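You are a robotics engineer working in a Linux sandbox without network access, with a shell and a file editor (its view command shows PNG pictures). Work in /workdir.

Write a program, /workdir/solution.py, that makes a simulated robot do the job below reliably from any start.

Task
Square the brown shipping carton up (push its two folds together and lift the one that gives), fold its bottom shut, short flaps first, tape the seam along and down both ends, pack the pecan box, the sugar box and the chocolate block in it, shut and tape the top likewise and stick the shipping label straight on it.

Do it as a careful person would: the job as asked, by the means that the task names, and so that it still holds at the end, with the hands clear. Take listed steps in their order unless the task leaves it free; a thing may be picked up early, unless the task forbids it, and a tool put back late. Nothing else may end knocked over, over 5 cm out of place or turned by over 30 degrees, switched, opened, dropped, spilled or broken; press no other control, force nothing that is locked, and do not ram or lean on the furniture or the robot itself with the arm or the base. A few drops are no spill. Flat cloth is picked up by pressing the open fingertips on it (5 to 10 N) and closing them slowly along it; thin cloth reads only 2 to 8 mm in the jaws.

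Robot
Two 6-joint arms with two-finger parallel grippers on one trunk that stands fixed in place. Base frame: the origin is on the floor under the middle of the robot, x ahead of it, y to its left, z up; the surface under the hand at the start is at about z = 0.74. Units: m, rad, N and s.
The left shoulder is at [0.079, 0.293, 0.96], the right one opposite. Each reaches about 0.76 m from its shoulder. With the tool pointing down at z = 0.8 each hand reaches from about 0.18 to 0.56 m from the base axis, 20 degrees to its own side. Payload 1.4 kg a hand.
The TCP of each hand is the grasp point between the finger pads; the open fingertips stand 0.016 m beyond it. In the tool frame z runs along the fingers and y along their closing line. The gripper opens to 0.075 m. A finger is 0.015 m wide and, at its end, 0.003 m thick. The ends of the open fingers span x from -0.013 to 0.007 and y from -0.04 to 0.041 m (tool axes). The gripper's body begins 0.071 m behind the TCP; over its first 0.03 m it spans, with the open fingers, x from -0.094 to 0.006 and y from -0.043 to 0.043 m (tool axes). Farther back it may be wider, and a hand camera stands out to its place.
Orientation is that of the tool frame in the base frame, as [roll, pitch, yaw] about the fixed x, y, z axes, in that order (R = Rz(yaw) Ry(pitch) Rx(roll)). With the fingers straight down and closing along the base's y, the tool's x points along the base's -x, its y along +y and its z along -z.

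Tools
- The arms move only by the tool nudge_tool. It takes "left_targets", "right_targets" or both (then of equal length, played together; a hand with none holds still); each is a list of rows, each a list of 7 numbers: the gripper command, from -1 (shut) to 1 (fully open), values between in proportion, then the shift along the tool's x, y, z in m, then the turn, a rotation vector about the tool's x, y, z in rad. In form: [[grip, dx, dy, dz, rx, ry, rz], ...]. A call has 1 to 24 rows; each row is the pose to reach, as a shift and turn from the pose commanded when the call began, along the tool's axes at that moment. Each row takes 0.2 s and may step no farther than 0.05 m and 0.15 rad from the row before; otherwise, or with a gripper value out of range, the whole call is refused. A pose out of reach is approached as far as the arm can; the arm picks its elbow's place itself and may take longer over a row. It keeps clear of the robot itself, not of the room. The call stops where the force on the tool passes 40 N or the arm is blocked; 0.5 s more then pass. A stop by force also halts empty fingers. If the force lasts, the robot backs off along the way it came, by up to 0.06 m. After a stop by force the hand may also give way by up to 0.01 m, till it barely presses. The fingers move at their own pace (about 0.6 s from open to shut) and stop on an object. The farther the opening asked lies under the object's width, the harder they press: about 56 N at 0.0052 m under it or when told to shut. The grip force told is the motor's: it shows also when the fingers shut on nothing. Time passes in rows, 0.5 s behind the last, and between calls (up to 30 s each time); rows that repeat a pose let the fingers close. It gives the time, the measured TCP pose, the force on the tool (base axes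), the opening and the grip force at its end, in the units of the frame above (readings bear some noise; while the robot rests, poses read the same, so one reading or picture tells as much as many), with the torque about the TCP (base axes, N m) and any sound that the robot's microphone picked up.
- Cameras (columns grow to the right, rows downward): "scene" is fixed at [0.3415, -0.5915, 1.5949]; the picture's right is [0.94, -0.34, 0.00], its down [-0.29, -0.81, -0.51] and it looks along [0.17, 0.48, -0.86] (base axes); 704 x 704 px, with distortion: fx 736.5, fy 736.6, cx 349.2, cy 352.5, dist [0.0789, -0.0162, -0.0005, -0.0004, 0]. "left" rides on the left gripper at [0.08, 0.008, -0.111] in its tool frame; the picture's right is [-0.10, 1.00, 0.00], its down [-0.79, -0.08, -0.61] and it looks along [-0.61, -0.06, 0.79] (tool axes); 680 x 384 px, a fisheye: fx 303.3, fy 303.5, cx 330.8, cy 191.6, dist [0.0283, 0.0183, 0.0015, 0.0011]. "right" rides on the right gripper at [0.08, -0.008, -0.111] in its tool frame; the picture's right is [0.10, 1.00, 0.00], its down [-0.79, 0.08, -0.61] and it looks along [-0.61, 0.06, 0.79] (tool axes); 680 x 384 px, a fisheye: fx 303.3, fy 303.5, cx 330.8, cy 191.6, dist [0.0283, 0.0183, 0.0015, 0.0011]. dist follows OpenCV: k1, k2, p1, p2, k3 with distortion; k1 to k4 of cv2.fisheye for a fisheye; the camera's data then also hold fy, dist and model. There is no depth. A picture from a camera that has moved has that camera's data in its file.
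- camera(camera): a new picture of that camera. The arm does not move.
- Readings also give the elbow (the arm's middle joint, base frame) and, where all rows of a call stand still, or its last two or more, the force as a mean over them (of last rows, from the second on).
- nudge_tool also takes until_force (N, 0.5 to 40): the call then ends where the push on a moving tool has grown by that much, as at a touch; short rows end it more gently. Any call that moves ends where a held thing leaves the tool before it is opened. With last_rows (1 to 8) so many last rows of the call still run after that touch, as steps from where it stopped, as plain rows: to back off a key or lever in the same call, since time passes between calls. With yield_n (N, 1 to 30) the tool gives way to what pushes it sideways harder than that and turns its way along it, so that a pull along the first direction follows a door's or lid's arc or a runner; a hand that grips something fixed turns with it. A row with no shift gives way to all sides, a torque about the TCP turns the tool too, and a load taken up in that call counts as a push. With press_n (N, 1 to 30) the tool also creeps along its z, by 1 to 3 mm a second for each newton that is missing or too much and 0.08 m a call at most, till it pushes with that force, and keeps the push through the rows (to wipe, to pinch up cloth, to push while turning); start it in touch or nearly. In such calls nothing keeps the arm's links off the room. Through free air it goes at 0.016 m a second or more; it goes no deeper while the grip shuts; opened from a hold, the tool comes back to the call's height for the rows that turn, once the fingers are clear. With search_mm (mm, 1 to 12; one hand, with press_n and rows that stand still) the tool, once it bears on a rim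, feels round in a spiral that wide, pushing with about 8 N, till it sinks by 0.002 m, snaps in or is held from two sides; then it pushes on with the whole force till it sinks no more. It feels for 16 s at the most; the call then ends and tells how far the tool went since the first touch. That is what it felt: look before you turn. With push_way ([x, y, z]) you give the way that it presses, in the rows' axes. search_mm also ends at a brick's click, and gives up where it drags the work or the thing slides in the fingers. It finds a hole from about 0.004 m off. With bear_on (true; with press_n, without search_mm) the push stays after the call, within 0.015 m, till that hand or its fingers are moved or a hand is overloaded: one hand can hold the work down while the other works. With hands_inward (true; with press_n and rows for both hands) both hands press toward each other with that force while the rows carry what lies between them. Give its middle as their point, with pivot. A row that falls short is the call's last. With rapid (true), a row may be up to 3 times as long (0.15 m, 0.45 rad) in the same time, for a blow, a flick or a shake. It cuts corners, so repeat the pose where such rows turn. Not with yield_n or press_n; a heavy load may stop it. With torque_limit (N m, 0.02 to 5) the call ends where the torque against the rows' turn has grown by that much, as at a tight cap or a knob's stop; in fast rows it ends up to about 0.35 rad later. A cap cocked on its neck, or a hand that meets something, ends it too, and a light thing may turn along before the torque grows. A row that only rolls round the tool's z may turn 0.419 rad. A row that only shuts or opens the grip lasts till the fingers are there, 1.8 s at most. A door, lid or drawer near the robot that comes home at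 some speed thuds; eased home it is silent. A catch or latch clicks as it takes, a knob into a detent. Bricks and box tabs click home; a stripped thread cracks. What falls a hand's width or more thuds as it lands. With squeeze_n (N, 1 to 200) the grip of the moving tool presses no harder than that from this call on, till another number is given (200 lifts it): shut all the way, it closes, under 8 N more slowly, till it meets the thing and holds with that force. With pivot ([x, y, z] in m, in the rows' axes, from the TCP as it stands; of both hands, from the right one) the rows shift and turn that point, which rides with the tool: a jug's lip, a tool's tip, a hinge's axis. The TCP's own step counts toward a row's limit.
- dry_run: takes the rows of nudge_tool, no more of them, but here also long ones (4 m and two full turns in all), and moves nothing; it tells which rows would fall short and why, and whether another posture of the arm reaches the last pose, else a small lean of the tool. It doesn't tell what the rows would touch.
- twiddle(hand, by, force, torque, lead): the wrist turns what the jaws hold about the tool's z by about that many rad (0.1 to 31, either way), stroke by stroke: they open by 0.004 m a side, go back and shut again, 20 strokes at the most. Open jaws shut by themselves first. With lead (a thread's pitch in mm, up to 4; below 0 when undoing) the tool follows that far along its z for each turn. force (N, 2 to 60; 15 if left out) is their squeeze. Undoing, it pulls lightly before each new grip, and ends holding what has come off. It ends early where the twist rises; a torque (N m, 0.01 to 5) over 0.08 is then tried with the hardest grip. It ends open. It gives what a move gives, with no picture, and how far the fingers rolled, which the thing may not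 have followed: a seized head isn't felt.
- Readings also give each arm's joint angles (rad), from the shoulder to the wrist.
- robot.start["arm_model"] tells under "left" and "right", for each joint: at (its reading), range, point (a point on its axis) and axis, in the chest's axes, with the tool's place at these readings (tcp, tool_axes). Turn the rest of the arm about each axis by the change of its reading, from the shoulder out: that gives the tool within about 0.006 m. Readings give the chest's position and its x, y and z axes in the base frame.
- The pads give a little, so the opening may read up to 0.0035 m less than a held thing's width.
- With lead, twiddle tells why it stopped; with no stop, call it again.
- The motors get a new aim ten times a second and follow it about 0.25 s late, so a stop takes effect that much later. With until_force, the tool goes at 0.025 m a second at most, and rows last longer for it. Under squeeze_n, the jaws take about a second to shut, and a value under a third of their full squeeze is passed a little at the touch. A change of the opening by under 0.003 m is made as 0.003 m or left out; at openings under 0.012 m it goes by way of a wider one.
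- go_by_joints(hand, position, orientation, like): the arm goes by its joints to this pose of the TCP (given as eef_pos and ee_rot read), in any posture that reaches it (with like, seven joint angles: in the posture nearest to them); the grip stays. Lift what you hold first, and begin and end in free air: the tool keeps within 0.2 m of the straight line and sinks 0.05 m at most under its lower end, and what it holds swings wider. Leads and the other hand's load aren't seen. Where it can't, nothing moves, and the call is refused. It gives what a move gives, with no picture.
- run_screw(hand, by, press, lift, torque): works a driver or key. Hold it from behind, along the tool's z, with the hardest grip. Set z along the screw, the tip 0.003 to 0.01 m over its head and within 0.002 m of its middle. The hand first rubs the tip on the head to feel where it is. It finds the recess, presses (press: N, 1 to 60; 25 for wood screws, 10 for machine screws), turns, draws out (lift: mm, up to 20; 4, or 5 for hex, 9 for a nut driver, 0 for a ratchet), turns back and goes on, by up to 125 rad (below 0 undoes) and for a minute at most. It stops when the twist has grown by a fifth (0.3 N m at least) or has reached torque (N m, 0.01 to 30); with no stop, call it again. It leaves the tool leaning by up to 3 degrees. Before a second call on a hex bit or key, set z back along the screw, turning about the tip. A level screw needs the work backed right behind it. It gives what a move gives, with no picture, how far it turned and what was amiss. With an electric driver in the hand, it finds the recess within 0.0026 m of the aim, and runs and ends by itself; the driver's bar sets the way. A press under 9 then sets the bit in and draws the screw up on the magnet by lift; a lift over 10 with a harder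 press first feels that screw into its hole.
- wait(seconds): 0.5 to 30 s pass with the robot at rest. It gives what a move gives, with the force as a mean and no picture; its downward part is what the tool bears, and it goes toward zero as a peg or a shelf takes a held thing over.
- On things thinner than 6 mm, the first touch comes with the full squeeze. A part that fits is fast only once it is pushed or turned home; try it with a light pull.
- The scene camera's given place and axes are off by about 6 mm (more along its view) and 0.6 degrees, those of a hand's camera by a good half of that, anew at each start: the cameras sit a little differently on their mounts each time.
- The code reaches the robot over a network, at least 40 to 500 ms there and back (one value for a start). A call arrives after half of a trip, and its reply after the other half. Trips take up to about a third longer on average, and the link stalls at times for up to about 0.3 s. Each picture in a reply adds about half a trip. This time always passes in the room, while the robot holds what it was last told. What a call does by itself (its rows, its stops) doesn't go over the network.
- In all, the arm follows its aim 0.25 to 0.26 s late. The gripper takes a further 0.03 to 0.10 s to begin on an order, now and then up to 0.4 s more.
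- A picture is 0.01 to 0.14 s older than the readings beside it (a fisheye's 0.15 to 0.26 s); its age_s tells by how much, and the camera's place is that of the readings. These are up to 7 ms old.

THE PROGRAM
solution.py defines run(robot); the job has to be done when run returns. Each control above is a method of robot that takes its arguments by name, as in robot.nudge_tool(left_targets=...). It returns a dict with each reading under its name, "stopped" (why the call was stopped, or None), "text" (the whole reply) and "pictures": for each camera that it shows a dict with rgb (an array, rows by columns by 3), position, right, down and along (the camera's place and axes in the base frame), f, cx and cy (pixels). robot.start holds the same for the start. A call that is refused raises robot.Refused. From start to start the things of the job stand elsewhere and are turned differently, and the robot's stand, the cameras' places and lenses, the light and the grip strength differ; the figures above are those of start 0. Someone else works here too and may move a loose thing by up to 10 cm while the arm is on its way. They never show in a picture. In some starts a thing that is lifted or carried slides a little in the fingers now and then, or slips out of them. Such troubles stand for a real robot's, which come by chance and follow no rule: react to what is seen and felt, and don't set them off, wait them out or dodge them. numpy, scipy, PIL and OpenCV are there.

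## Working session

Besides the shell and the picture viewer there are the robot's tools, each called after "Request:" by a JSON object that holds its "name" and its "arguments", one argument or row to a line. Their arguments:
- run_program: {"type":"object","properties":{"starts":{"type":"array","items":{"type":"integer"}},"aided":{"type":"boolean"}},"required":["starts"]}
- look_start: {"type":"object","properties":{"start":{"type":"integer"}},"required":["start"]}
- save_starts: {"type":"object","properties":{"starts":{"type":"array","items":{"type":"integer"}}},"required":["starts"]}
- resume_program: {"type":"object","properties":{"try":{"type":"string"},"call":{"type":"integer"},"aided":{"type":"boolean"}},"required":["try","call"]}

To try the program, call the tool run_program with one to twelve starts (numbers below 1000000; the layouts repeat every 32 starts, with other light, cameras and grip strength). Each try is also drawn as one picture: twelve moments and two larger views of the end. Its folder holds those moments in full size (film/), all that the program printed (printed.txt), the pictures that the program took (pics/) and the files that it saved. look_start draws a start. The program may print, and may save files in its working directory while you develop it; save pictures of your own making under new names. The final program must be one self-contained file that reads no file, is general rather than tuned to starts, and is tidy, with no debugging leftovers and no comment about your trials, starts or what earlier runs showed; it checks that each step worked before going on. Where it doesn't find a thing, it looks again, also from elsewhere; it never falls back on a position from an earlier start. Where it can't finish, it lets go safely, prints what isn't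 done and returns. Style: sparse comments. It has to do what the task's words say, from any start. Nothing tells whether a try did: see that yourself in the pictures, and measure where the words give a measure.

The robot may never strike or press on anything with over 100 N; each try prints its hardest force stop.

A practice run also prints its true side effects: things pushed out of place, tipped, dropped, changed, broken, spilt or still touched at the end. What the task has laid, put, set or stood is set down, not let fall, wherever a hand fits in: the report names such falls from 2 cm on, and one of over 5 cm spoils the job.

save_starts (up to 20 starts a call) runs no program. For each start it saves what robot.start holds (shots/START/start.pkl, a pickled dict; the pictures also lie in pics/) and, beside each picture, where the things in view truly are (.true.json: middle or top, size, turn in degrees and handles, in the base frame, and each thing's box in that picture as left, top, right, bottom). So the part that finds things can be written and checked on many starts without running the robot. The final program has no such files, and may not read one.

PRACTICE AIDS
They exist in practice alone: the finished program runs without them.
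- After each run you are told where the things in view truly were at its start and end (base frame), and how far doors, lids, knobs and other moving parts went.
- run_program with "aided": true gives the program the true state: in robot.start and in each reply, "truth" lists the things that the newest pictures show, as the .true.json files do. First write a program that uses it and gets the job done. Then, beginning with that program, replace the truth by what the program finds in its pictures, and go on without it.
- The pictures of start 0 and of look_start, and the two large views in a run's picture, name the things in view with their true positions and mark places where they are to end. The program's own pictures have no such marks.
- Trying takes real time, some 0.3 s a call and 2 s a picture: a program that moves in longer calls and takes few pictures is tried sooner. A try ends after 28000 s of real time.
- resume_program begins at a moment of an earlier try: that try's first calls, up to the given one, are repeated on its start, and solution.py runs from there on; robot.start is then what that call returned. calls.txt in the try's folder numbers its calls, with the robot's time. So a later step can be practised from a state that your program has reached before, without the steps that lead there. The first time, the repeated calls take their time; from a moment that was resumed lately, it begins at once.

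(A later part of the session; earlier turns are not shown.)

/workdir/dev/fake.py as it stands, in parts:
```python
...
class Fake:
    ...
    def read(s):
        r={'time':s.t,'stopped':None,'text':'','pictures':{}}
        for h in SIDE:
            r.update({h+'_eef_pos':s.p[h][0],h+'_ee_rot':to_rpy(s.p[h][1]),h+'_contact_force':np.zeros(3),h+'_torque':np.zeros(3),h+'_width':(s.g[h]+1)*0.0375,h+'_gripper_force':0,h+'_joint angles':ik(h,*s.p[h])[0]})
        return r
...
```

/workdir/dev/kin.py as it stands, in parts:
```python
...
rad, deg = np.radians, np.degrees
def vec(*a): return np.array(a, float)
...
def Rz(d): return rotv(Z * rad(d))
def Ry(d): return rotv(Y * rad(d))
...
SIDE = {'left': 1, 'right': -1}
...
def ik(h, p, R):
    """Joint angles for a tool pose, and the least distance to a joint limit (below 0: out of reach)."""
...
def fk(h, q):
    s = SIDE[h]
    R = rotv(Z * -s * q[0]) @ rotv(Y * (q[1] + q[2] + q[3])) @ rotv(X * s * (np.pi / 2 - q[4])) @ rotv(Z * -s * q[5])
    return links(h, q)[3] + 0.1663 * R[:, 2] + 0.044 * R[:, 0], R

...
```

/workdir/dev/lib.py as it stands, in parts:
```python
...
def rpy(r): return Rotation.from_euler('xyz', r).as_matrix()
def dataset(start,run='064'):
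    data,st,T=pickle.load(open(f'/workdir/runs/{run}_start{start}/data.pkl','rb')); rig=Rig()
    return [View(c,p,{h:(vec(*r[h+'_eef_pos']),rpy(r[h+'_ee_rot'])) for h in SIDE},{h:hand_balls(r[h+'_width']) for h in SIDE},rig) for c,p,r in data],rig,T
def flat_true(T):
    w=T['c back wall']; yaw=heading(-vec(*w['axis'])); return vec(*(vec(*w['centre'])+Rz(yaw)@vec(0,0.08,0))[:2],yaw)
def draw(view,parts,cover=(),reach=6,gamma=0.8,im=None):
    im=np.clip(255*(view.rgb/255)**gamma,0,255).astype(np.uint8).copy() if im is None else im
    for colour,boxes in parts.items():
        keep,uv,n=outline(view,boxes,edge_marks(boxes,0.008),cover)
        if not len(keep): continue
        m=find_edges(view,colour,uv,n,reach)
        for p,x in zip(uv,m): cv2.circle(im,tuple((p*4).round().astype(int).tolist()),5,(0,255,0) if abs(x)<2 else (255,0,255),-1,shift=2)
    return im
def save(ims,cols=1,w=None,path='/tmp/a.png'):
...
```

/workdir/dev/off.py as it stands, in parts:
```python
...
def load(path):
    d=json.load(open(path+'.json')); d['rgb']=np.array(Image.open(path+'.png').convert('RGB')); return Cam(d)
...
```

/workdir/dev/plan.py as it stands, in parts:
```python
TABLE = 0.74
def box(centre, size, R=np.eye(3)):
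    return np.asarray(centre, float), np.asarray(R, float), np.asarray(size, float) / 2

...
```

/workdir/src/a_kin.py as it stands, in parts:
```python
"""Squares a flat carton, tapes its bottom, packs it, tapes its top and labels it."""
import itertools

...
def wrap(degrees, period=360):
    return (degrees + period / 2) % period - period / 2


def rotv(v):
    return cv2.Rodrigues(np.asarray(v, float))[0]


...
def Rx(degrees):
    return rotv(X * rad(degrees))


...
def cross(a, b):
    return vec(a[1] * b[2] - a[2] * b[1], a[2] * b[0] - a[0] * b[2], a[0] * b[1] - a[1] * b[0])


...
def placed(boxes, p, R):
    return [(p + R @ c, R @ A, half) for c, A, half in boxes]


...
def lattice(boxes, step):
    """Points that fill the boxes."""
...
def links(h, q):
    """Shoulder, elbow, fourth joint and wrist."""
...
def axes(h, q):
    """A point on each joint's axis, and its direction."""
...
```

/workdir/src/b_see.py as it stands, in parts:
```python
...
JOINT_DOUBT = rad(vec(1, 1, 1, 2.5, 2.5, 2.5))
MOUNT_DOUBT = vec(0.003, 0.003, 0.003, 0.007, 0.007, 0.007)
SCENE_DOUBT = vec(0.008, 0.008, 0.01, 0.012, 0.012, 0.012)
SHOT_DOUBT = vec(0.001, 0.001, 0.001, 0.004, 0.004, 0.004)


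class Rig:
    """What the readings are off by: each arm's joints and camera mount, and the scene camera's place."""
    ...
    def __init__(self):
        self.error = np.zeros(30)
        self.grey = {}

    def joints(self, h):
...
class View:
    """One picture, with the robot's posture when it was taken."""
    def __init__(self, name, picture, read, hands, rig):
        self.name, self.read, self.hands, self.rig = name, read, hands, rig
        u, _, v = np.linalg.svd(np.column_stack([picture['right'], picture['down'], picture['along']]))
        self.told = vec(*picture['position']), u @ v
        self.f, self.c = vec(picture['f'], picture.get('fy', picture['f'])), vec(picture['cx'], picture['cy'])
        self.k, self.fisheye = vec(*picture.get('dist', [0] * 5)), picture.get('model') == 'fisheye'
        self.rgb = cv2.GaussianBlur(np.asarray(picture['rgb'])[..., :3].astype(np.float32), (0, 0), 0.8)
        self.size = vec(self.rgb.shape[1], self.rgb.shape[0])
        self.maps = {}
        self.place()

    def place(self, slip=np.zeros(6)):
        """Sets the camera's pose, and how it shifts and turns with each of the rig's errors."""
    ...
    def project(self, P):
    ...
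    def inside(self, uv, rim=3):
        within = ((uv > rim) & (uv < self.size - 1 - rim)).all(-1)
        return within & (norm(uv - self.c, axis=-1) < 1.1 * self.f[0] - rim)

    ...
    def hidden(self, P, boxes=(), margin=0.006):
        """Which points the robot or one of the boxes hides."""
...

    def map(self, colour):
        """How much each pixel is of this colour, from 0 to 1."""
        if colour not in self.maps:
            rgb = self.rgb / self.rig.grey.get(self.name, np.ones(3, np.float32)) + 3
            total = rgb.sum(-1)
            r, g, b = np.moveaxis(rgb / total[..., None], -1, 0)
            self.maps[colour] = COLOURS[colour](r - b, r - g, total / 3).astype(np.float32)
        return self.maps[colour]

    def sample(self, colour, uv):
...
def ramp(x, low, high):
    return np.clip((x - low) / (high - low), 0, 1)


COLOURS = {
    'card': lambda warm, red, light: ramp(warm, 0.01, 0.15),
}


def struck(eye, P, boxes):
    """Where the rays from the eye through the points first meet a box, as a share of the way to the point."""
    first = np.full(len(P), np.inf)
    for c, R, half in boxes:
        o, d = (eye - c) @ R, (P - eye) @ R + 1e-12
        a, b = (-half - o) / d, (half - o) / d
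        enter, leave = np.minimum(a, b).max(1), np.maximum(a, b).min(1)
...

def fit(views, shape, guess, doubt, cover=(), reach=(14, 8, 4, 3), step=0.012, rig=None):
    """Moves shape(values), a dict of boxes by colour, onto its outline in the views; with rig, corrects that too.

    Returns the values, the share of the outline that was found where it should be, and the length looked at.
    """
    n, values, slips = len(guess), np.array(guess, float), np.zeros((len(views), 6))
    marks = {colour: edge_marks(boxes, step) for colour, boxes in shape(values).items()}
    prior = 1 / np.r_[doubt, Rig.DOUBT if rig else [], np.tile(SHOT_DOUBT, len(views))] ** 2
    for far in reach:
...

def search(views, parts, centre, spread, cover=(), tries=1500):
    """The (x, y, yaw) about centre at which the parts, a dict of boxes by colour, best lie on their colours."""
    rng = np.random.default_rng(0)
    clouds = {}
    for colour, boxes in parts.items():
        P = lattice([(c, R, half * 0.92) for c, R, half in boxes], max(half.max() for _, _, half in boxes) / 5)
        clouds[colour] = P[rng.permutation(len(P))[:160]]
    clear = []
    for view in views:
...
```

View /tmp/a.png

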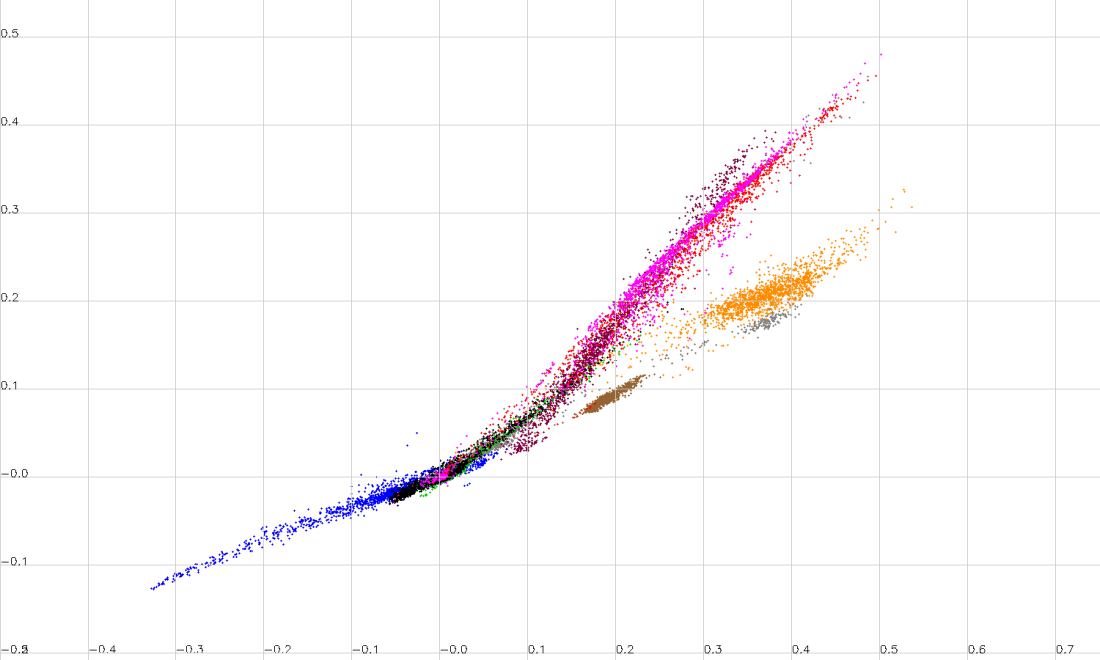

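```bash
cd /workdir; cat > /tmp/t3.py <<'E'
exec(open('/workdir/dev/lib.py').read())
worst=0
for s in range(32):
    st=pickle.load(open(f'shots/{s}/start.pkl','rb'))
    for h in SIDE: worst=max(worst,np.abs(ik(h,vec(*st[h+'_eef_pos']),rpy(st[h+'_ee_rot']))[0]-st[h+'_joint angles'][:6]).max())
print('ik worst',worst)
V,rig,T=dataset(13); rig.error,rig.grey=pickle.load(open('/tmp/rig13.pkl','rb'))
for v in V: v.place()
G=Rz(-9); c=vec(0.756,-0.083,0.74)
a,b=np.meshgrid(np.arange(0.25,-0.25,-0.001),np.arange(0.31,-0.03,-0.001))
P=c+(np.stack([-0.095+b*sin(19.7),a,b*cos(19.7)],-1))@G.T
ims=[]
for i in (0,1):
    v=V[i]; im=cv2.remap(v.rgb,v.project(P).astype(np.float32),None,cv2.INTER_LINEAR).astype(np.uint8)
    for x in range(0,500,50): cv2.line(im,(x,0),(x,340),(0,255,0))
    for y in range(10,340,50): cv2.line(im,(0,y),(500,y),(0,255,0))
    ims.append(im)
g=T['red tape gun']; G=Rz(g['yaw']); c=vec(*g['centre'])
a,b=np.meshgrid(np.arange(-0.175,0.175,0.0007),np.arange(0.09,-0.09,-0.0007))
for i,z in ((12,0.025),(13,0.025),(12,0.012),(13,0.012)):
    v=V[i]; P=c+np.stack([a,b,0*a+z],-1)@G.T
    im=cv2.remap(v.rgb,v.project(P).astype(np.float32),None,cv2.INTER_LINEAR).astype(np.uint8)
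    for x in np.arange(-0.15,0.16,0.05): cv2.line(im,(int((x+0.175)/0.0007),0),(int((x+0.175)/0.0007),340),(0,255,0))
    for y in (-0.05,0,0.05): cv2.line(im,(0,int((0.09-y)/0.0007)),(500,int((0.09-y)/0.0007)),(0,255,0))
    ims.append(im)
save(ims,2)
E
python3 /tmp/t3.py; grep -h -i "leaflet" runs/064*/* -s --include=*.txt | head
```

```text
ik worst 2.4658235595270748
```

View /tmp/a.png

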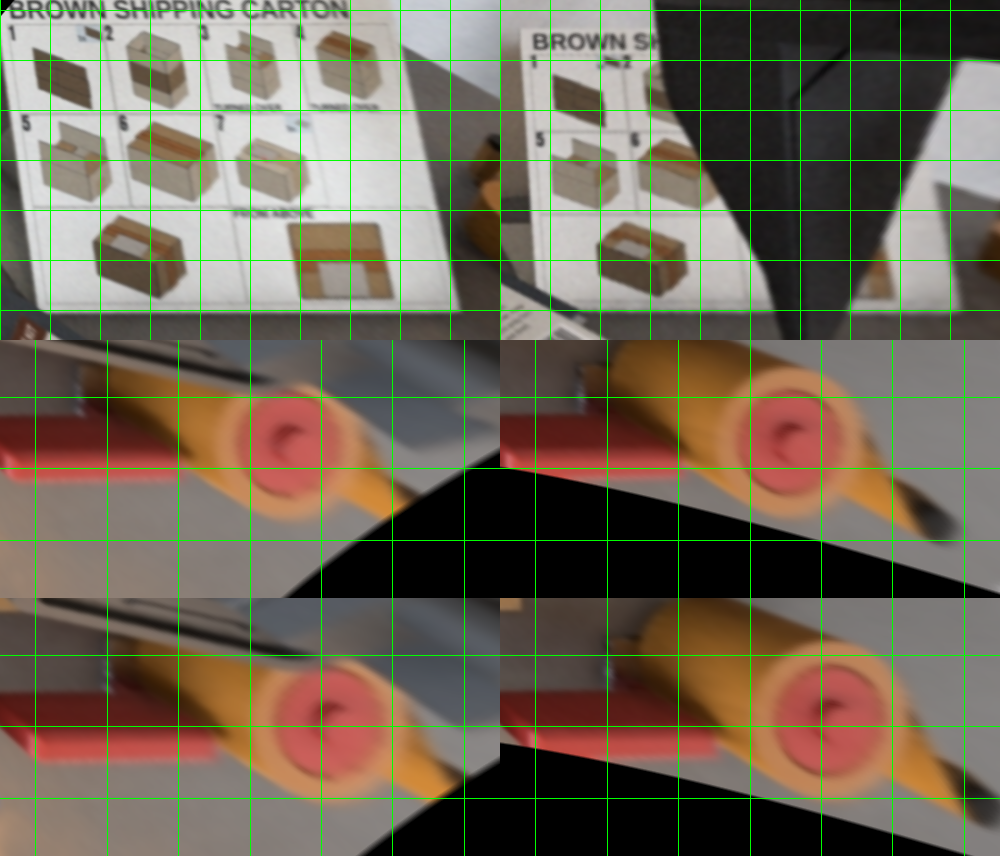

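```bash
cd /workdir; cat > /tmp/t3.py <<'E'
exec(open('/workdir/dev/lib.py').read())
for s in range(32):
    st=pickle.load(open(f'shots/{s}/start.pkl','rb'))
    for h in SIDE:
        q,m=ik(h,vec(*st[h+'_eef_pos']),rpy(st[h+'_ee_rot']))
        if np.abs(q-st[h+'_joint angles'][:6]).max()>0.01: print(s,h,q,round(m,2),st[h+'_joint angles'],st[h+'_eef_pos'],st['chest position'])
E
python3 /tmp/t3.py | head -20
```

```text
0 left [0.3371 0.3193 1.5508 1.2929 1.5626 0.3374] 0.24 [0.337, 0.318, 0.0, 1.552, 1.293, 1.562, 0.337] [0.3454, 0.1831, 0.9565] [-0.0001, -0.0001, 0.96]
0 right [0.5275 0.2523 1.6355 1.251  1.566  0.528 ] 0.28 [0.527, 0.251, 0.0, 1.635, 1.25, 1.566, 0.527] [0.3077, -0.1291, 0.956] [-0.0001, -0.0001, 0.96]
1 left [0.5392 0.2714 1.4214 1.4409 1.5654 0.5356] 0.1 [0.539, 0.272, 0.0, 1.421, 1.442, 1.566, 0.534] [0.31, 0.1232, 1.0036] [0.0001, 0.0001, 0.96]
1 right [0.6214 0.4134 1.418  1.3035 1.5736 0.6178] 0.23 [0.621, 0.415, 0.0, 1.415, 1.306, 1.574, 0.618] [0.3251, -0.0794, 0.956] [0.0001, 0.0001, 0.96]
2 left [-0.1969  0.219   1.5932  1.3261  1.5768 -0.2035] 0.21 [-0.195, 0.22, 0.0, 1.592, 1.326, 1.578, -0.202] [0.3398, 0.3659, 0.977] [0.0001, -0.0, 0.9601]
2 right [-0.2039  0.1242  1.8033  1.2236  1.5744 -0.2033] 0.31 [-0.204, 0.124, 0.0, 1.805, 1.222, 1.574, -0.202] [0.3106, -0.3615, 0.9528] [0.0001, -0.0, 0.9601]
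3 left [0.2884 0.2447 1.6441 1.2511 1.5654 0.2888] 0.28 [0.288, 0.244, 0.0, 1.644, 1.251, 1.566, 0.288] [0.3377, 0.2036, 0.9562] [0.0002, -0.0001, 0.9598]
3 right [0.7961 0.3504 1.5075 1.2798 1.5769 0.7925] 0.26 [0.796, 0.351, 0.0, 1.506, 1.279, 1.578, 0.792] [0.271, -0.0411, 0.9555] [0.0002, -0.0001, 0.9598]
4 left [0.4562 0.1314 1.5789 1.4253 1.5789 0.4556] 0.11 [0.456, 0.131, 0.0, 1.58, 1.424, 1.58, 0.457] [0.2922, 0.166, 1.0064] [-0.0001, 0.0, 0.9599]
4 right [0.7816 0.3192 1.548  1.2677 1.5768 0.778 ] 0.27 [0.78, 0.319, 0.0, 1.548, 1.269, 1.576, 0.778] [0.2696, -0.0499, 0.9558] [-0.0001, 0.0, 0.9599]
5 left [-0.1275  0.1577  1.7498  1.23    1.5789 -0.1341] 0.31 [-0.127, 0.157, 0.0, 1.751, 1.23, 1.578, -0.133] [0.3268, 0.3415, 0.956] [0.0, -0.0001, 0.9601]
5 right [0.846  0.4485 1.3696 1.3171 1.5651 0.8444] 0.22 [0.846, 0.45, 0.0, 1.368, 1.318, 1.564, 0.845] [0.2727, -0.0088, 0.9558] [0.0, -0.0001, 0.9601]
6 left [0.195  0.1125 1.7153 1.3106 1.5647 0.1946] 0.23 [0.195, 0.113, 0.0, 1.716, 1.311, 1.564, 0.195] [0.3127, 0.2404, 0.9777] [0.0001, -0.0001, 0.96]
6 right [0.8346 0.425  1.4015 1.3101 1.5635 0.833 ] 0.23 [0.834, 0.424, 0.0, 1.403, 1.309, 1.564, 0.833] [0.2718, -0.016, 0.9564] [0.0001, -0.0001, 0.96]
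7 left [0.0862 0.2301 1.6639 1.2433 1.5798 0.0878] 0.29 [0.086, 0.23, 0.0, 1.663, 1.243, 1.58, 0.087] [0.3475, 0.2728, 0.9556] [-0.0001, 0.0001, 0.9599]
7 right [0.5842 0.3471 1.5078 1.2647 1.563  0.5835] 0.27 [0.583, 0.346, 0.0, 1.51, 1.264, 1.564, 0.583] [0.3215, -0.0965, 0.9563] [-0.0001, 0.0001, 0.9599]
8 left [0.2346 0.1712 1.7341 1.2339 1.5605 0.233 ] 0.3 [0.234, 0.171, 0.0, 1.735, 1.234, 1.56, 0.234] [0.3236, 0.2248, 0.9561] [-0.0001, 0.0002, 0.96]
8 right [0.8208 0.4015 1.4368 1.3025 1.5769 0.8172] 0.23 [0.82, 0.4, 0.0, 1.438, 1.3, 1.578, 0.819] [0.2727, -0.0261, 0.9556] [-0.0001, 0.0002, 0.96]
9 left [0.4308 0.0949 1.5524 1.4921 1.578  0.4293] 0.04 [0.429, 0.094, 0.0, 1.553, 1.491, 1.578, 0.429] [0.284, 0.1782, 1.0234] [-0.0001, 0.0001, 0.9601]
9 right [0.7677 0.2981 1.5793 1.2907 1.5753 0.766 ] 0.25 [0.768, 0.297, 0.0, 1.58, 1.29, 1.576, 0.766] [0.2632, -0.0625, 0.9561] [-0.0001, 0.0001, 0.9601]Exception ignored on flushing sys.stdout:
BrokenPipeError: [Errno 32] Broken pipe
```

```bash
cd /workdir; python3 - <<'E'
s=open('src/b_see.py').read()
s=s.replace('''        self.error = np.zeros(30)
        self.grey = {}
''','''        self.error = np.zeros(30)
        self.grey = {name: vec(100, 100, 100) for name in self.PART}
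''')
s=s.replace('''        self.maps = {}
        self.place()
''','''        self.maps = {}
        self.place()
        self.grey = rig.grey[name] = self.table_grey()
''')
s=s.replace('''    def map(self, colour):
        """How much each pixel is of this colour, from 0 to 1."""
        if colour not in self.maps:
            rgb = self.rgb / self.rig.grey.get(self.name, np.ones(3, np.float32)) + 3
            total = rgb.sum(-1)
            r, g, b = np.moveaxis(rgb / total[..., None], -1, 0)
            self.maps[colour] = COLOURS[colour](r - b, r - g, total / 3).astype(np.float32)
        return self.maps[colour]
''','''    def table_grey(self):
        """The colour that the bare table has in this picture, else the one that it had before."""
        uv = self.project(TABLE_POINTS)
        u, v = uv[self.inside(uv) & ~self.hidden(TABLE_POINTS)].astype(int).T
        rgb, grey = self.rgb[v, u] + 1, self.rig.grey[self.name]
        for within in (0.16, 0.08, 0.05):
            plain = rgb[norm(rgb / rgb.mean(1, keepdims=True) - grey / grey.mean(), axis=1) < within]
            if len(plain) < 80:
                break
            grey = np.median(plain / plain.mean(1, keepdims=True), 0) * np.median(plain.mean(1))
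        return grey

    def map(self, colour):
        """How much each pixel is of this colour, from 0 to 1."""
        if colour not in self.maps:
            rgb = self.rgb / self.grey.astype(np.float32) + 0.03
            total = rgb.sum(-1)
            r, g, b = np.moveaxis(rgb / total[..., None], -1, 0)
            self.maps[colour] = COLOURS[colour](r - b, r - g, total / 3).astype(np.float32)
        return self.maps[colour]
''')
s=s.replace('''COLOURS = {
    'card': lambda warm, red, light: ramp(warm, 0.01, 0.15),
}
''','''COLOURS = {
    'warm': lambda warm, red, light: ramp(warm, 0.01, 0.15),
    'card': lambda warm, red, light: ramp(warm, 0.05, 0.14) * ramp(warm - 1.5 * red, -0.01, 0.03),
    'orange': lambda warm, red, light: ramp(warm, 0.23, 0.3) * ramp(warm - red, 0.06, 0.12),
    'red': lambda warm, red, light: ramp(red - 0.55 * warm, 0.01, 0.07),
    'blue': lambda warm, red, light: ramp(-warm, 0.05, 0.14) * ramp(light, 0.3, 0.6),
    'blue or white': lambda warm, red, light: np.maximum(ramp(-warm, 0.02, 0.14), ramp(light, 1.2, 1.7)),
    'white': lambda warm, red, light: ramp(light, 1.1, 1.7),
    'slate': lambda warm, red, light: ramp(-warm, 0.005, 0.045) * ramp(-light, -1.1, -0.85),
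}
''')
s=s.replace('''SHOT_DOUBT = vec(0.001, 0.001, 0.001, 0.004, 0.004, 0.004)
''','''SHOT_DOUBT = vec(0.001, 0.001, 0.001, 0.004, 0.004, 0.004)
TABLE_POINTS = lattice([box([0.48, 0, TABLE], [0.32, 1, 0])], 0.018)
''')
open('src/b_see.py','w').write(s)
E
cat > /tmp/t3.py <<'E'
exec(open('/workdir/dev/lib.py').read())
V,rig,T=dataset(13); rig.error=pickle.load(open('/tmp/rig13.pkl','rb'))[0]
for v in V: v.place()
def sheet(v):
    R=Rz(v[2])@Ry(v[3]); return {'white':[box(vec(v[0],v[1],TABLE)+R@Z*v[4]/2,[0.002,v[5],v[4]],R)]}
val,q,L=fit(V,sheet,vec(0.662,-0.068,-9,28,0.3,0.42),vec(0.02,0.02,5,8,0.02,0.01),reach=(20,12,8,4,3)); print(val,q,L)
R=Rz(val[2])@Ry(val[3]); c=vec(val[0],val[1],TABLE)
a,b=np.meshgrid(np.arange(0.25,-0.25,-0.001),np.arange(0.31,-0.03,-0.001))
P=c+(np.stack([0*a,a,b],-1))@R.T
v=V[0]; im=cv2.remap(v.rgb,v.project(P).astype(np.float32),None,cv2.INTER_LINEAR).astype(np.uint8)
for x in range(0,500,50): cv2.line(im,(x,0),(x,340),(0,255,0))
for y in range(10,340,50): cv2.line(im,(0,y),(500,y),(0,255,0))
ims=[im,draw(V[12],sheet(val))]
V,rig,T=dataset(21); rig.error=pickle.load(open('/tmp/rig21.pkl','rb'))[0]
for v in V: v.place()
for c in ('card','orange','red','blue or white','white','slate'): ims.append((V[2].map(c)*255).astype(np.uint8))
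save(ims,2,500)
E
python3 /tmp/t3.py
```

```text
[ 0.6591 -0.0664 -9.3747 31.1034  0.2815  0.4221] 0.7309746328437917 17.976
```

View /tmp/a.png

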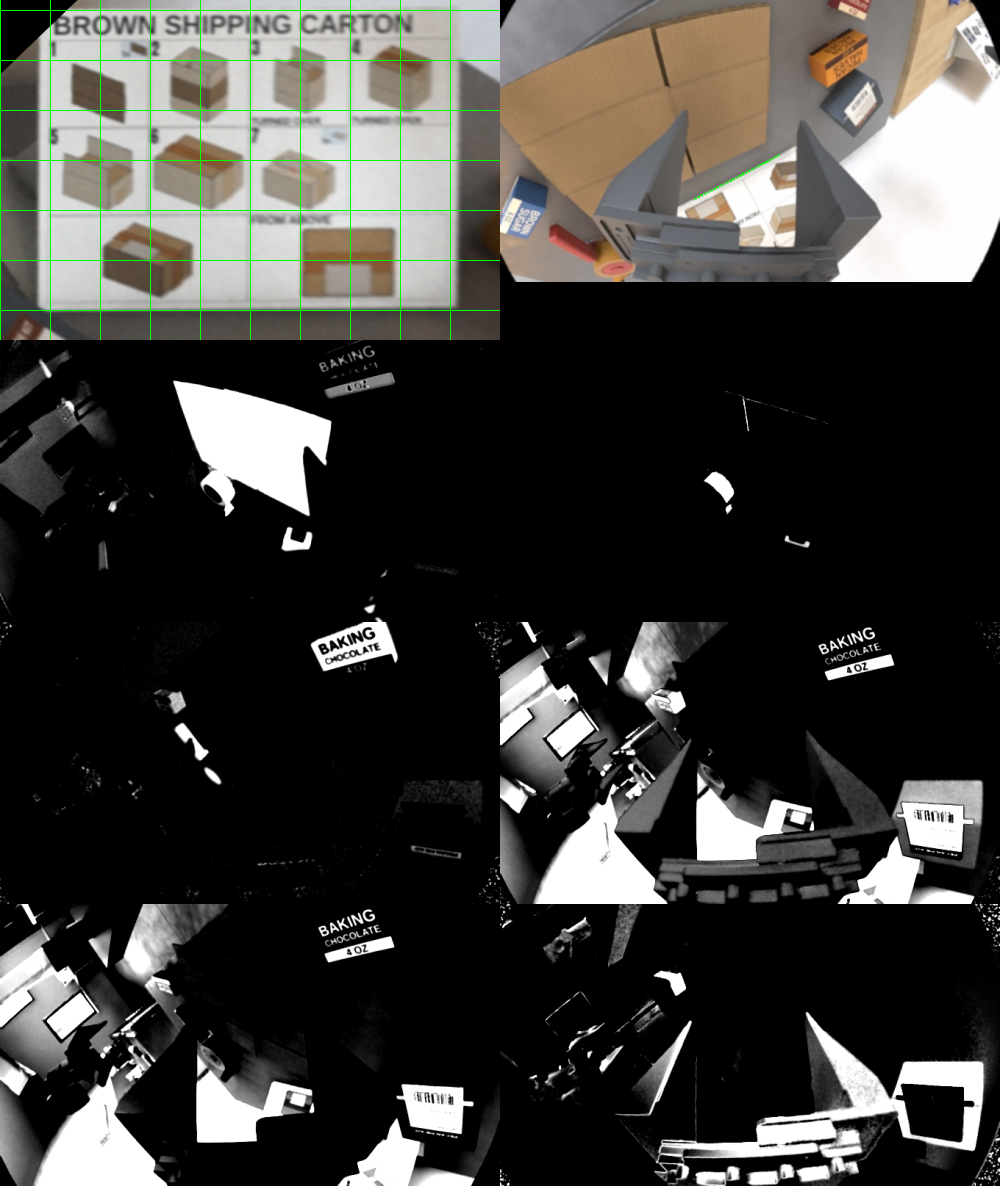

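```bash
cd /workdir; cat > src/c_things.py <<'E'
# ---------------------------------------------------------------- the things

LENGTH, WIDTH, HEIGHT, FLAP, CARD = 0.22, 0.16, 0.111, 0.08, 0.0035
GOODS = {'pecan box': vec(0.115, 0.055, 0.045), 'sugar box': vec(0.1, 0.052, 0.044), 'chocolate block': vec(0.085, 0.05, 0.026)}
LABEL = vec(0.114, 0.076, 0.001)
FEEDER_TOP = TABLE + 0.075
GUN_HEIGHT = TABLE + 0.029
ROLL, ROLLER, GUN_MIDDLE, GUN_WEIGHT = vec(0.037, 0.0086, 0), vec(0.1415, -0.051, 0), vec(0.029, 0.003, 0), 4.4


class Kind(NamedTuple):
    """What a thing looks like: boxes by colour to search for and to fit the outline of, and boxes to keep off."""
    patches: dict
    edges: dict
    solid: list


def disc(centre, radius, height, n=6):
    return [box(centre, [1.98 * radius, 1.98 * radius * np.tan(np.pi / 2 / n), height], Rz(180 * i / n)) for i in range(n)]


def flat_carton():
    """y runs from the right fold to the left one."""
    plates = [box([0, y, TABLE + z], [HEIGHT + 2 * FLAP - 2 * CARD * (wide == WIDTH), wide, CARD], Rx(rise))
              for y, z, wide, rise in ((0.08, 0.002, LENGTH, 0), (0.11, 0.008, WIDTH, -2), (-0.11, 0.005, WIDTH, -2), (-0.08, 0.011, LENGTH, 0))]
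    return Kind({'card': plates}, {'warm': plates}, [box([0, 0, TABLE + 0.006], [HEIGHT + 2 * FLAP, LENGTH + WIDTH, 0.012])])


def packet(size, patch, edge):
    whole = [box([0, 0, TABLE + size[2] / 2], size)]
    return Kind({patch: whole}, {edge: whole}, whole)


def gun(z=0.0):
    """Lying on its side, x runs from the handle to the roller."""
    handle, hub = [box([-0.0935, -0.017, z], [0.12, 0.022, 0.03])], disc(ROLL + (z + 0.025) * Z, 0.038, 0.002)
    return Kind({'red': handle + hub[::2]}, {'red': handle + hub, 'warm': disc(ROLL + z * Z, 0.054, 0.048)},
                [*handle, box(ROLL + z * Z, [0.108, 0.108, 0.058]), box([0.11, -0.035, z], [0.087, 0.056, 0.056])])


def feeder():
    """The label lies about the origin, and its free end stands out toward -x."""
    body, white = box([0.026, 0, TABLE + 0.037], [0.118, 0.12, 0.074]), box([-0.009, 0, FEEDER_TOP], LABEL - 0.018 * X)
    return Kind({'white': [white], 'slate': [box([0.03, y, TABLE + 0.04], [0.1, 0.012, 0.06]) for y in (-0.052, 0.052)]},
                {'white': [white]}, [body, box([0, 0, FEEDER_TOP], LABEL)])


def leaflet():
    """It leans back from the middle of its foot."""
    def spots(places, size):
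        return placed([box([0, y, z], size) for y, z in places], TABLE * Z, Ry(30))
    drawings = [*itertools.product((0.15, 0.05, -0.05), (0.227, 0.137)), (-0.15, 0.23), (0.1, 0.05), (-0.1, 0.06)]
    blanks = [(-0.15, 0.14), (0, 0.05), (0.18, 0.05), (-0.18, 0.05)]
    sheet = spots([(0, 0.15)], [0.002, 0.42, 0.3])
    return Kind({'warm': spots(drawings, [0.002, 0.05, 0.05]), 'white': spots(blanks, [0.002, 0.05, 0.07])}, {'white': sheet}, sheet)


KINDS = {'flat carton': flat_carton(), 'tape gun': gun(GUN_HEIGHT), 'label': feeder(), 'leaflet': leaflet(),
         'pecan box': packet(GOODS['pecan box'], 'orange', 'warm'),
         'sugar box': packet(GOODS['sugar box'], 'blue', 'blue or white'),
         'chocolate block': packet(GOODS['chocolate block'], 'red', 'warm')}


def stood(boxes, place):
    return placed(boxes, vec(place[0], place[1], 0), Rz(place[2]))


def on_table(parts):
    """The shape of rigid parts that stand at (x, y, yaw)."""
    return lambda place: {colour: stood(boxes, place) for colour, boxes in parts.items()}


E
sed -i 's/^import itertools$/import itertools\nfrom typing import NamedTuple/' src/a_kin.py
cat >> dev/lib.py <<'E'
def layout(s):
    T={}
    for c in ('scene','left','right'):
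        for t in json.load(open(f'/workdir/shots/{s}/pics/000_{c}.true.json'))['things']: T[t['name'].replace('brown shipping carton','c')]=t
    return T
def places(T):
    out={}
    for n,t in T.items():
        if n in GOODS: out[n]=vec(*t['centre'][:2],t['yaw'])
        if n=='red tape gun': out['tape gun']=vec(*t['centre'][:2],t['yaw'])
        if n=='shipping label': out['label']=vec(*t['centre'][:2],wrap(t['yaw']+90))
        if n=='c back wall': out['flat carton']=flat_true(T)
    return out
E
cat > /tmp/t3.py <<'E'
exec(open('/workdir/dev/lib.py').read())
AREA={'flat carton':((0.45,0,0),(0.2,0.2,60)),'tape gun':((0.5,-0.32,0),(0.2,0.25,180)),'label':((0.57,0.3,0),(0.2,0.25,45)),'leaflet':((0.72,0,0),(0.2,0.3,35)),'pecan box':((0.42,0.3,0),(0.25,0.28,90)),'chocolate block':((0.42,0.3,0),(0.25,0.28,90)),'sugar box':((0.42,-0.3,0),(0.25,0.28,90))}
for s in (4,6,13,19,21,30):
    V,rig,T=dataset(s); tr={**places(layout(s)),**places(T)}
    k=KINDS['flat carton']; t0=time.time()
    g,sc=search([V[0],V[1],V[10]],k.patches,*map(np.array,AREA['flat carton']))
    val,q,L=fit(V,on_table(k.edges),g,vec(0.05,0.05,10),reach=(40,30,20,12,6,4,3),rig=rig)
    print(s,'carton',(val-tr['flat carton']).round(3),round(q,2),round(time.time()-t0,1))
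    cover=[]
    for n,k in list(KINDS.items())[1:]:
        t0=time.time(); g,sc=search(V,k.patches,*map(np.array,AREA[n]))
        val,q,L=fit(V,on_table(k.edges),g,vec(0.02,0.02,10),step=0.008,reach=(10,6,4,3))
        e=val-tr.get(n,0); e[2]=wrap(e[2],180); e0=g-tr.get(n,0); e0[2]=wrap(e0[2],180)
        print('   %-16s'%n,e0.round(3),'sc %.2f'%sc,e.round(4),'q %.2f L %.1f %.1fs'%(q,L,time.time()-t0))
E
python3 /tmp/t3.py
```

```text
4 carton [-0.007  0.004 -0.277] 0.88 0.9
   tape gun         [-0.004  0.01   1.783] sc 4.19 [-0.0091  0.0056  0.2547] q 0.76 L 10.5 1.7s
   label            [-0.008  0.005  0.702] sc 4.43 [-0.0065  0.0045 -0.0048] q 0.89 L 4.0 2.1s
   leaflet          [ 0.683 -0.05   0.332] sc 4.10 [ 0.6795 -0.0465 -0.1647] q 0.63 L 17.8 2.2s
   pecan box        [-0.001  0.004 -3.   ] sc 5.80 [-0.0043  0.0037  0.2183] q 0.87 L 4.5 1.3s
   sugar box        [-0.004  0.026  2.   ] sc 1.86 [-0.0069  0.0036 -0.6682] q 0.85 L 2.3 1.3s
   chocolate block  [-0.007  0.     5.975] sc 2.33 [-0.0045  0.0053  0.2006] q 0.81 L 2.0 1.2s
6 carton [-0.002 -0.005 -0.922] 0.87 0.9
   tape gun         [-0.006 -0.005  0.12 ] sc 6.18 [-0.0061 -0.0045  0.252 ] q 0.78 L 14.1 1.7s
   label            [-0.004 -0.006  0.82 ] sc 4.24 [-0.0054 -0.0071 -0.2845] q 0.88 L 3.5 1.9s
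   leaflet          [ 0.794  0.011 -3.525] sc 3.54 [ 0.791   0.0041 -0.0846] q 0.64 L 19.0 2.2s
   pecan box        [-0.001 -0.008  4.464] sc 6.14 [-0.0008 -0.0082 -0.4603] q 0.73 L 5.0 1.2s
   sugar box        [-0.005 -0.004 -7.   ] sc 1.68 [-0.0044 -0.0045 -0.7022] q 0.77 L 4.6 1.3s
   chocolate block  [-0.    -0.006  4.313] sc 3.86 [ 0.     -0.0033 -1.763 ] q 0.88 L 3.1 1.3s
13 carton [-0.002  0.003  0.586] 0.91 1.2
   tape gun         [0.002 0.014 2.831] sc 4.83 [-0.0014  0.0085  1.0719] q 0.72 L 11.0 2.0s
   label            [-0.008  0.004  1.825] sc 4.90 [-0.0075  0.0036  0.1026] q 0.94 L 3.9 1.9s
   leaflet          [ 0.66  -0.067 -8.092] sc 4.15 [ 0.6569 -0.0612 -8.9578] q 0.67 L 17.6 2.2s
   pecan box        [-0.004  0.006 -3.084] sc 6.96 [-0.0035  0.0027  0.4703] q 0.92 L 5.4 1.3s
   sugar box        [ -0.008   0.014 -15.   ] sc 1.28 [-0.0005  0.0014 -1.5753] q 0.89 L 2.7 1.3s
   chocolate block  [-0.013  0.002 11.017] sc 2.83 [-0.0036  0.0015  0.7107] q 0.95 L 3.1 1.1s
19 carton [-0.018 -0.007 -0.648] 0.9 0.8
   tape gun         [ 0.527 -0.452  0.74 ] sc 5.03 [ 0.5225 -0.4533  0.8992] q 0.84 L 10.8 1.6s
   label            [-0.013 -0.007  0.839] sc 4.96 [-0.0133 -0.007  -0.4018] q 0.82 L 3.9 2.0s
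   leaflet          [ 0.685 -0.129 -0.607] sc 4.07 [ 0.6821 -0.1294 -0.0562] q 0.69 L 16.6 2.1s
   pecan box        [-0.009 -0.001 -3.007] sc 2.10 [-0.0101 -0.0066 -2.3601] q 0.80 L 2.0 1.2s
   sugar box        [ -0.024   0.005 -13.891] sc 1.64 [-0.0182 -0.0018 -0.4498] q 0.77 L 3.1 1.3s
   chocolate block  [-0.007 -0.013  2.582] sc 4.04 [-0.0119 -0.0065 -0.9459] q 0.91 L 3.4 1.1s
21 carton [-0.011  0.002  0.896] 0.89 0.9
   tape gun         [-0.008  0.006  2.204] sc 6.18 [-0.0077  0.0046  0.7302] q 0.78 L 13.3 1.8s
   label            [-0.015  0.006  2.218] sc 4.36 [-0.0183  0.0053  0.7947] q 0.87 L 3.5 2.0s
   leaflet          [ 0.712  0.074 -2.209] sc 3.81 [0.7094 0.0718 0.0241] q 0.56 L 18.9 2.2s
   pecan box        [ -0.016   0.008 -16.296] sc 3.44 [-0.0168  0.0044 -1.1383] q 0.68 L 2.8 1.3s
   sugar box        [ 0.009  0.013 25.   ] sc 0.54 [ 0.0035 -0.0058 18.712 ] q 0.43 L 2.5 1.4s
   chocolate block  [-0.016 -0.004  0.   ] sc 4.36 [-0.0145  0.001   1.5882] q 0.98 L 3.7 1.1s
30 carton [-0.002  0.002  1.093] 0.89 0.8
   tape gun         [0.005 0.006 2.323] sc 5.70 [0.0014 0.0052 1.1374] q 0.81 L 13.4 1.6s
   label            [-0.008  0.003  6.744] sc 5.32 [-0.0078  0.0053  0.5228] q 0.95 L 4.0 1.9s
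   leaflet          [  0.659   0.019 -11.522] sc 4.37 [ 0.6569  0.0182 -9.504 ] q 0.61 L 18.8 2.1s
   pecan box        [-0.008  0.001 -0.72 ] sc 5.39 [-0.0056  0.0021  0.528 ] q 0.90 L 4.1 1.2s
   sugar box        [ 0.001  0.001 -4.24 ] sc 1.33 [ 0.0021 -0.0005  0.2653] q 0.68 L 2.4 1.3s
   chocolate block  [-0.002 -0.009 -3.24 ] sc 1.98 [-0.0049  0.0025  0.8197] q 0.89 L 1.7 1.1s
```

```bash
cd /workdir; cat > /tmp/t4.py <<'E'
exec(open('/workdir/dev/lib.py').read())
def weight(h,q):
    sh,el,j4,w=links(h,q); p,R=fk(h,q); P,A=axes(h,q); t=np.zeros(6)
    for c,m,n in (((sh+el)/2,1.4,2),((el+j4)/2,1.0,3),((j4+w)/2,0.45,4),(p+R@vec(-0.04,0,-0.11),0.8,6)):
        t[:n]+=(A*np.cross(c-P,-9.81*m*Z)).sum(1)[:n]
    return t
def feats(h,q):
    t=weight(h,q); F=np.zeros((6,7))
    F[1,0]=t[1]/5; F[2,1]=t[2]/5; F[3,2]=t[3]; F[4,3]=t[4]; F[3,4]=np.tanh(t[3]/0.05); F[4,5]=np.tanh(t[4]/0.05); F[5,6]=np.tanh(t[5]/0.02)
    return F
N=19
Rig.PART={'left':slice(0,N),'right':slice(N,2*N),'scene':slice(2*N,2*N+6)}
D=np.r_[JOINT_DOUBT,rad(vec(1,1,1,1,.7,.7,.7)),MOUNT_DOUBT]; Rig.DOUBT=np.r_[D,D,SCENE_DOUBT]
def place(self, slip=np.zeros(6)):
    error, (p, R), self.chain = self.rig.error[Rig.PART[self.name]], self.told, np.eye(6)
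    self.q={}
    for h in SIDE:
        q=ik(h,*self.read[h])[0]; e=self.rig.error[Rig.PART[h]]; self.q[h]=q+e[:6]+feats(h,q)@e[6:13]
    if self.name in SIDE:
        (p0, R0), (p1, R1) = self.read[self.name], fk(self.name, self.q[self.name])
        p, R = p1 + R1 @ R0.T @ (p - p0), R1 @ R0.T @ R
        P, A = axes(self.name, self.q[self.name]); Jq=np.vstack([np.cross(A, p - P).T, A.T])
        self.chain = np.hstack([Jq,Jq@feats(self.name,ik(self.name,*self.read[self.name])[0]), np.kron(np.eye(2), R1)])
    twist = self.chain[:, -6:] @ error[-6:] + slip
    self.p, self.R = p + twist[:3], rotv(twist[3:]) @ R
View.place=place
def init(self): self.error=np.zeros(2*N+6); self.grey={name: vec(100,100,100) for name in self.PART}
Rig.__init__=init
import inspect,re
src=open('/workdir/src/b_see.py').read(); src=src[src.index('def fit('):src.index('def search(')].replace('n + 30','n + 2*N+6'); exec(src)
for s in (4,6,13,19,21,30):
    V,rig,T=dataset(s); tr={**places(layout(s)),**places(T)}; k=KINDS['flat carton']
    g=tr['flat carton']
    fit(V,on_table(k.edges),g,vec(0.001,0.001,0.3),reach=(40,30,20,12,6,4,3),rig=rig)
    def shape(v):
        out={'warm':stood(k.edges['warm'],v[:3])+stood(KINDS['pecan box'].edges['warm'],v[3:6])+stood(KINDS['chocolate block'].edges['warm'],v[6:9]),'white':stood(KINDS['label'].edges['white'],v[9:12])}
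        return out
    g=np.r_[g,tr['pecan box'],tr['chocolate block'],tr['label']]
    val,q,L=fit(V,shape,g,np.tile(vec(0.0005,0.0005,0.3),4),reach=(8,6,4,3),rig=rig)
    for h in SIDE: e=rig.error[Rig.PART[h]]; print(s,h[0],deg(e[:6]).round(1),deg(e[6:13]).round(2),(e[13:16]*1e3).round(1),deg(e[16:]).round(1))
    print('   q %.2f slips'%q,(fit.slips[:,:3].std(0)*1e3).round(1),deg(fit.slips[:,3:].std(0)).round(2))
E
python3 /tmp/t4.py
```

```text
4 l [ 0.8  0.5 -0.2  0.3  2.9 -3.2] [-0.06 -0.27  1.14 -0.69 -0.01  0.02 -0.09] [-6.3 -0.9  3.4] [-0.3 -0.1  0.1]
4 r [-0.8  0.3 -0.   0.6 -0.6  0. ] [ 0.07 -0.06  0.7  -0.16  0.06  0.12  0.38] [-2.7 -1.4 -0.4] [-0.3 -0.   0.1]
   q 0.89 slips [0.3 0.3 0.2] [0.1  0.07 0.14]
6 l [-0.2 -1.1  0.6 -1.4 -0.1  1.3] [ 0.4   0.46  0.44  0.15  0.17  0.11 -0.02] [ 2.2 -1.3 -3.5] [-0.2 -0.3  0. ]
6 r [-0.8  1.  -0.6  1.7 -0.3 -1.5] [ 0.05 -0.37  0.96 -0.53  0.21  0.2   0.11] [-1.9 -0.7  0.6] [-0.1  0.2 -0. ]
   q 0.85 slips [0.3 0.3 0.2] [0.08 0.06 0.13]
13 l [-0.1  0.2 -0.3 -0.   0.7 -2.3] [ 0.15  0.03  0.68 -0.44  0.12  0.04 -0.1 ] [-5.2 -1.7  0.8] [-0.  -0.1  0.1]
13 r [ 0.5 -0.   0.1 -0.8  1.8  1.7] [ 0.16  0.17  0.14 -0.17  0.26  0.12 -0.1 ] [-0.6  0.4  1.1] [ 0.  -0.1  0. ]
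   q 0.93 slips [0.2 0.2 0.3] [0.09 0.04 0.08]
19 l [-0.9  0.7 -0.5  1.9 -0.4  0.5] [-0.05 -0.1   0.84 -0.45  0.15  0.13  0.36] [ 0.  -0.8  0.4] [-0.   0.2  0. ]
19 r [-1.5  2.5 -0.4  3.2  0.7  1.3] [-0.79 -0.2   0.73 -0.78 -0.01 -0.15  0.25] [-3.2 -1.8  1.1] [-0.2  0.3  0.1]
   q 0.82 slips [0.3 0.4 0.2] [0.14 0.1  0.12]
21 l [-1.   2.  -1.3  3.3 -0.3 -1.3] [-0.29 -0.67  1.21 -0.71  0.12  0.09  0.26] [-4.2 -2.3  1.8] [0.4 0.2 0.1]
21 r [ 0.5  0.4 -0.1  1.   1.8 -3.3] [-0.19 -0.27  0.63 -0.78  0.11  0.19  0.01] [0.2 0.1 3.3] [ 0.1  0.2 -0.1]
   q 0.88 slips [0.5 0.4 0.2] [0.13 0.1  0.14]
30 l [-1.1  0.3 -0.8  1.7 -0.7  2.3] [ 0.18 -0.39  0.7  -0.42  0.23  0.28  0.11] [ 1.4  0.2 -1.3] [ 0.1  0.4 -0.1]
30 r [-0.2 -1.   0.5 -1.8  0.2  1.1] [ 0.34  0.51  0.14 -0.36  0.24  0.11 -0.13] [-0.7  1.4  0.3] [ 0.  -0.4 -0. ]
   q 0.91 slips [0.2 0.3 0.2] [0.11 0.06 0.07]
```

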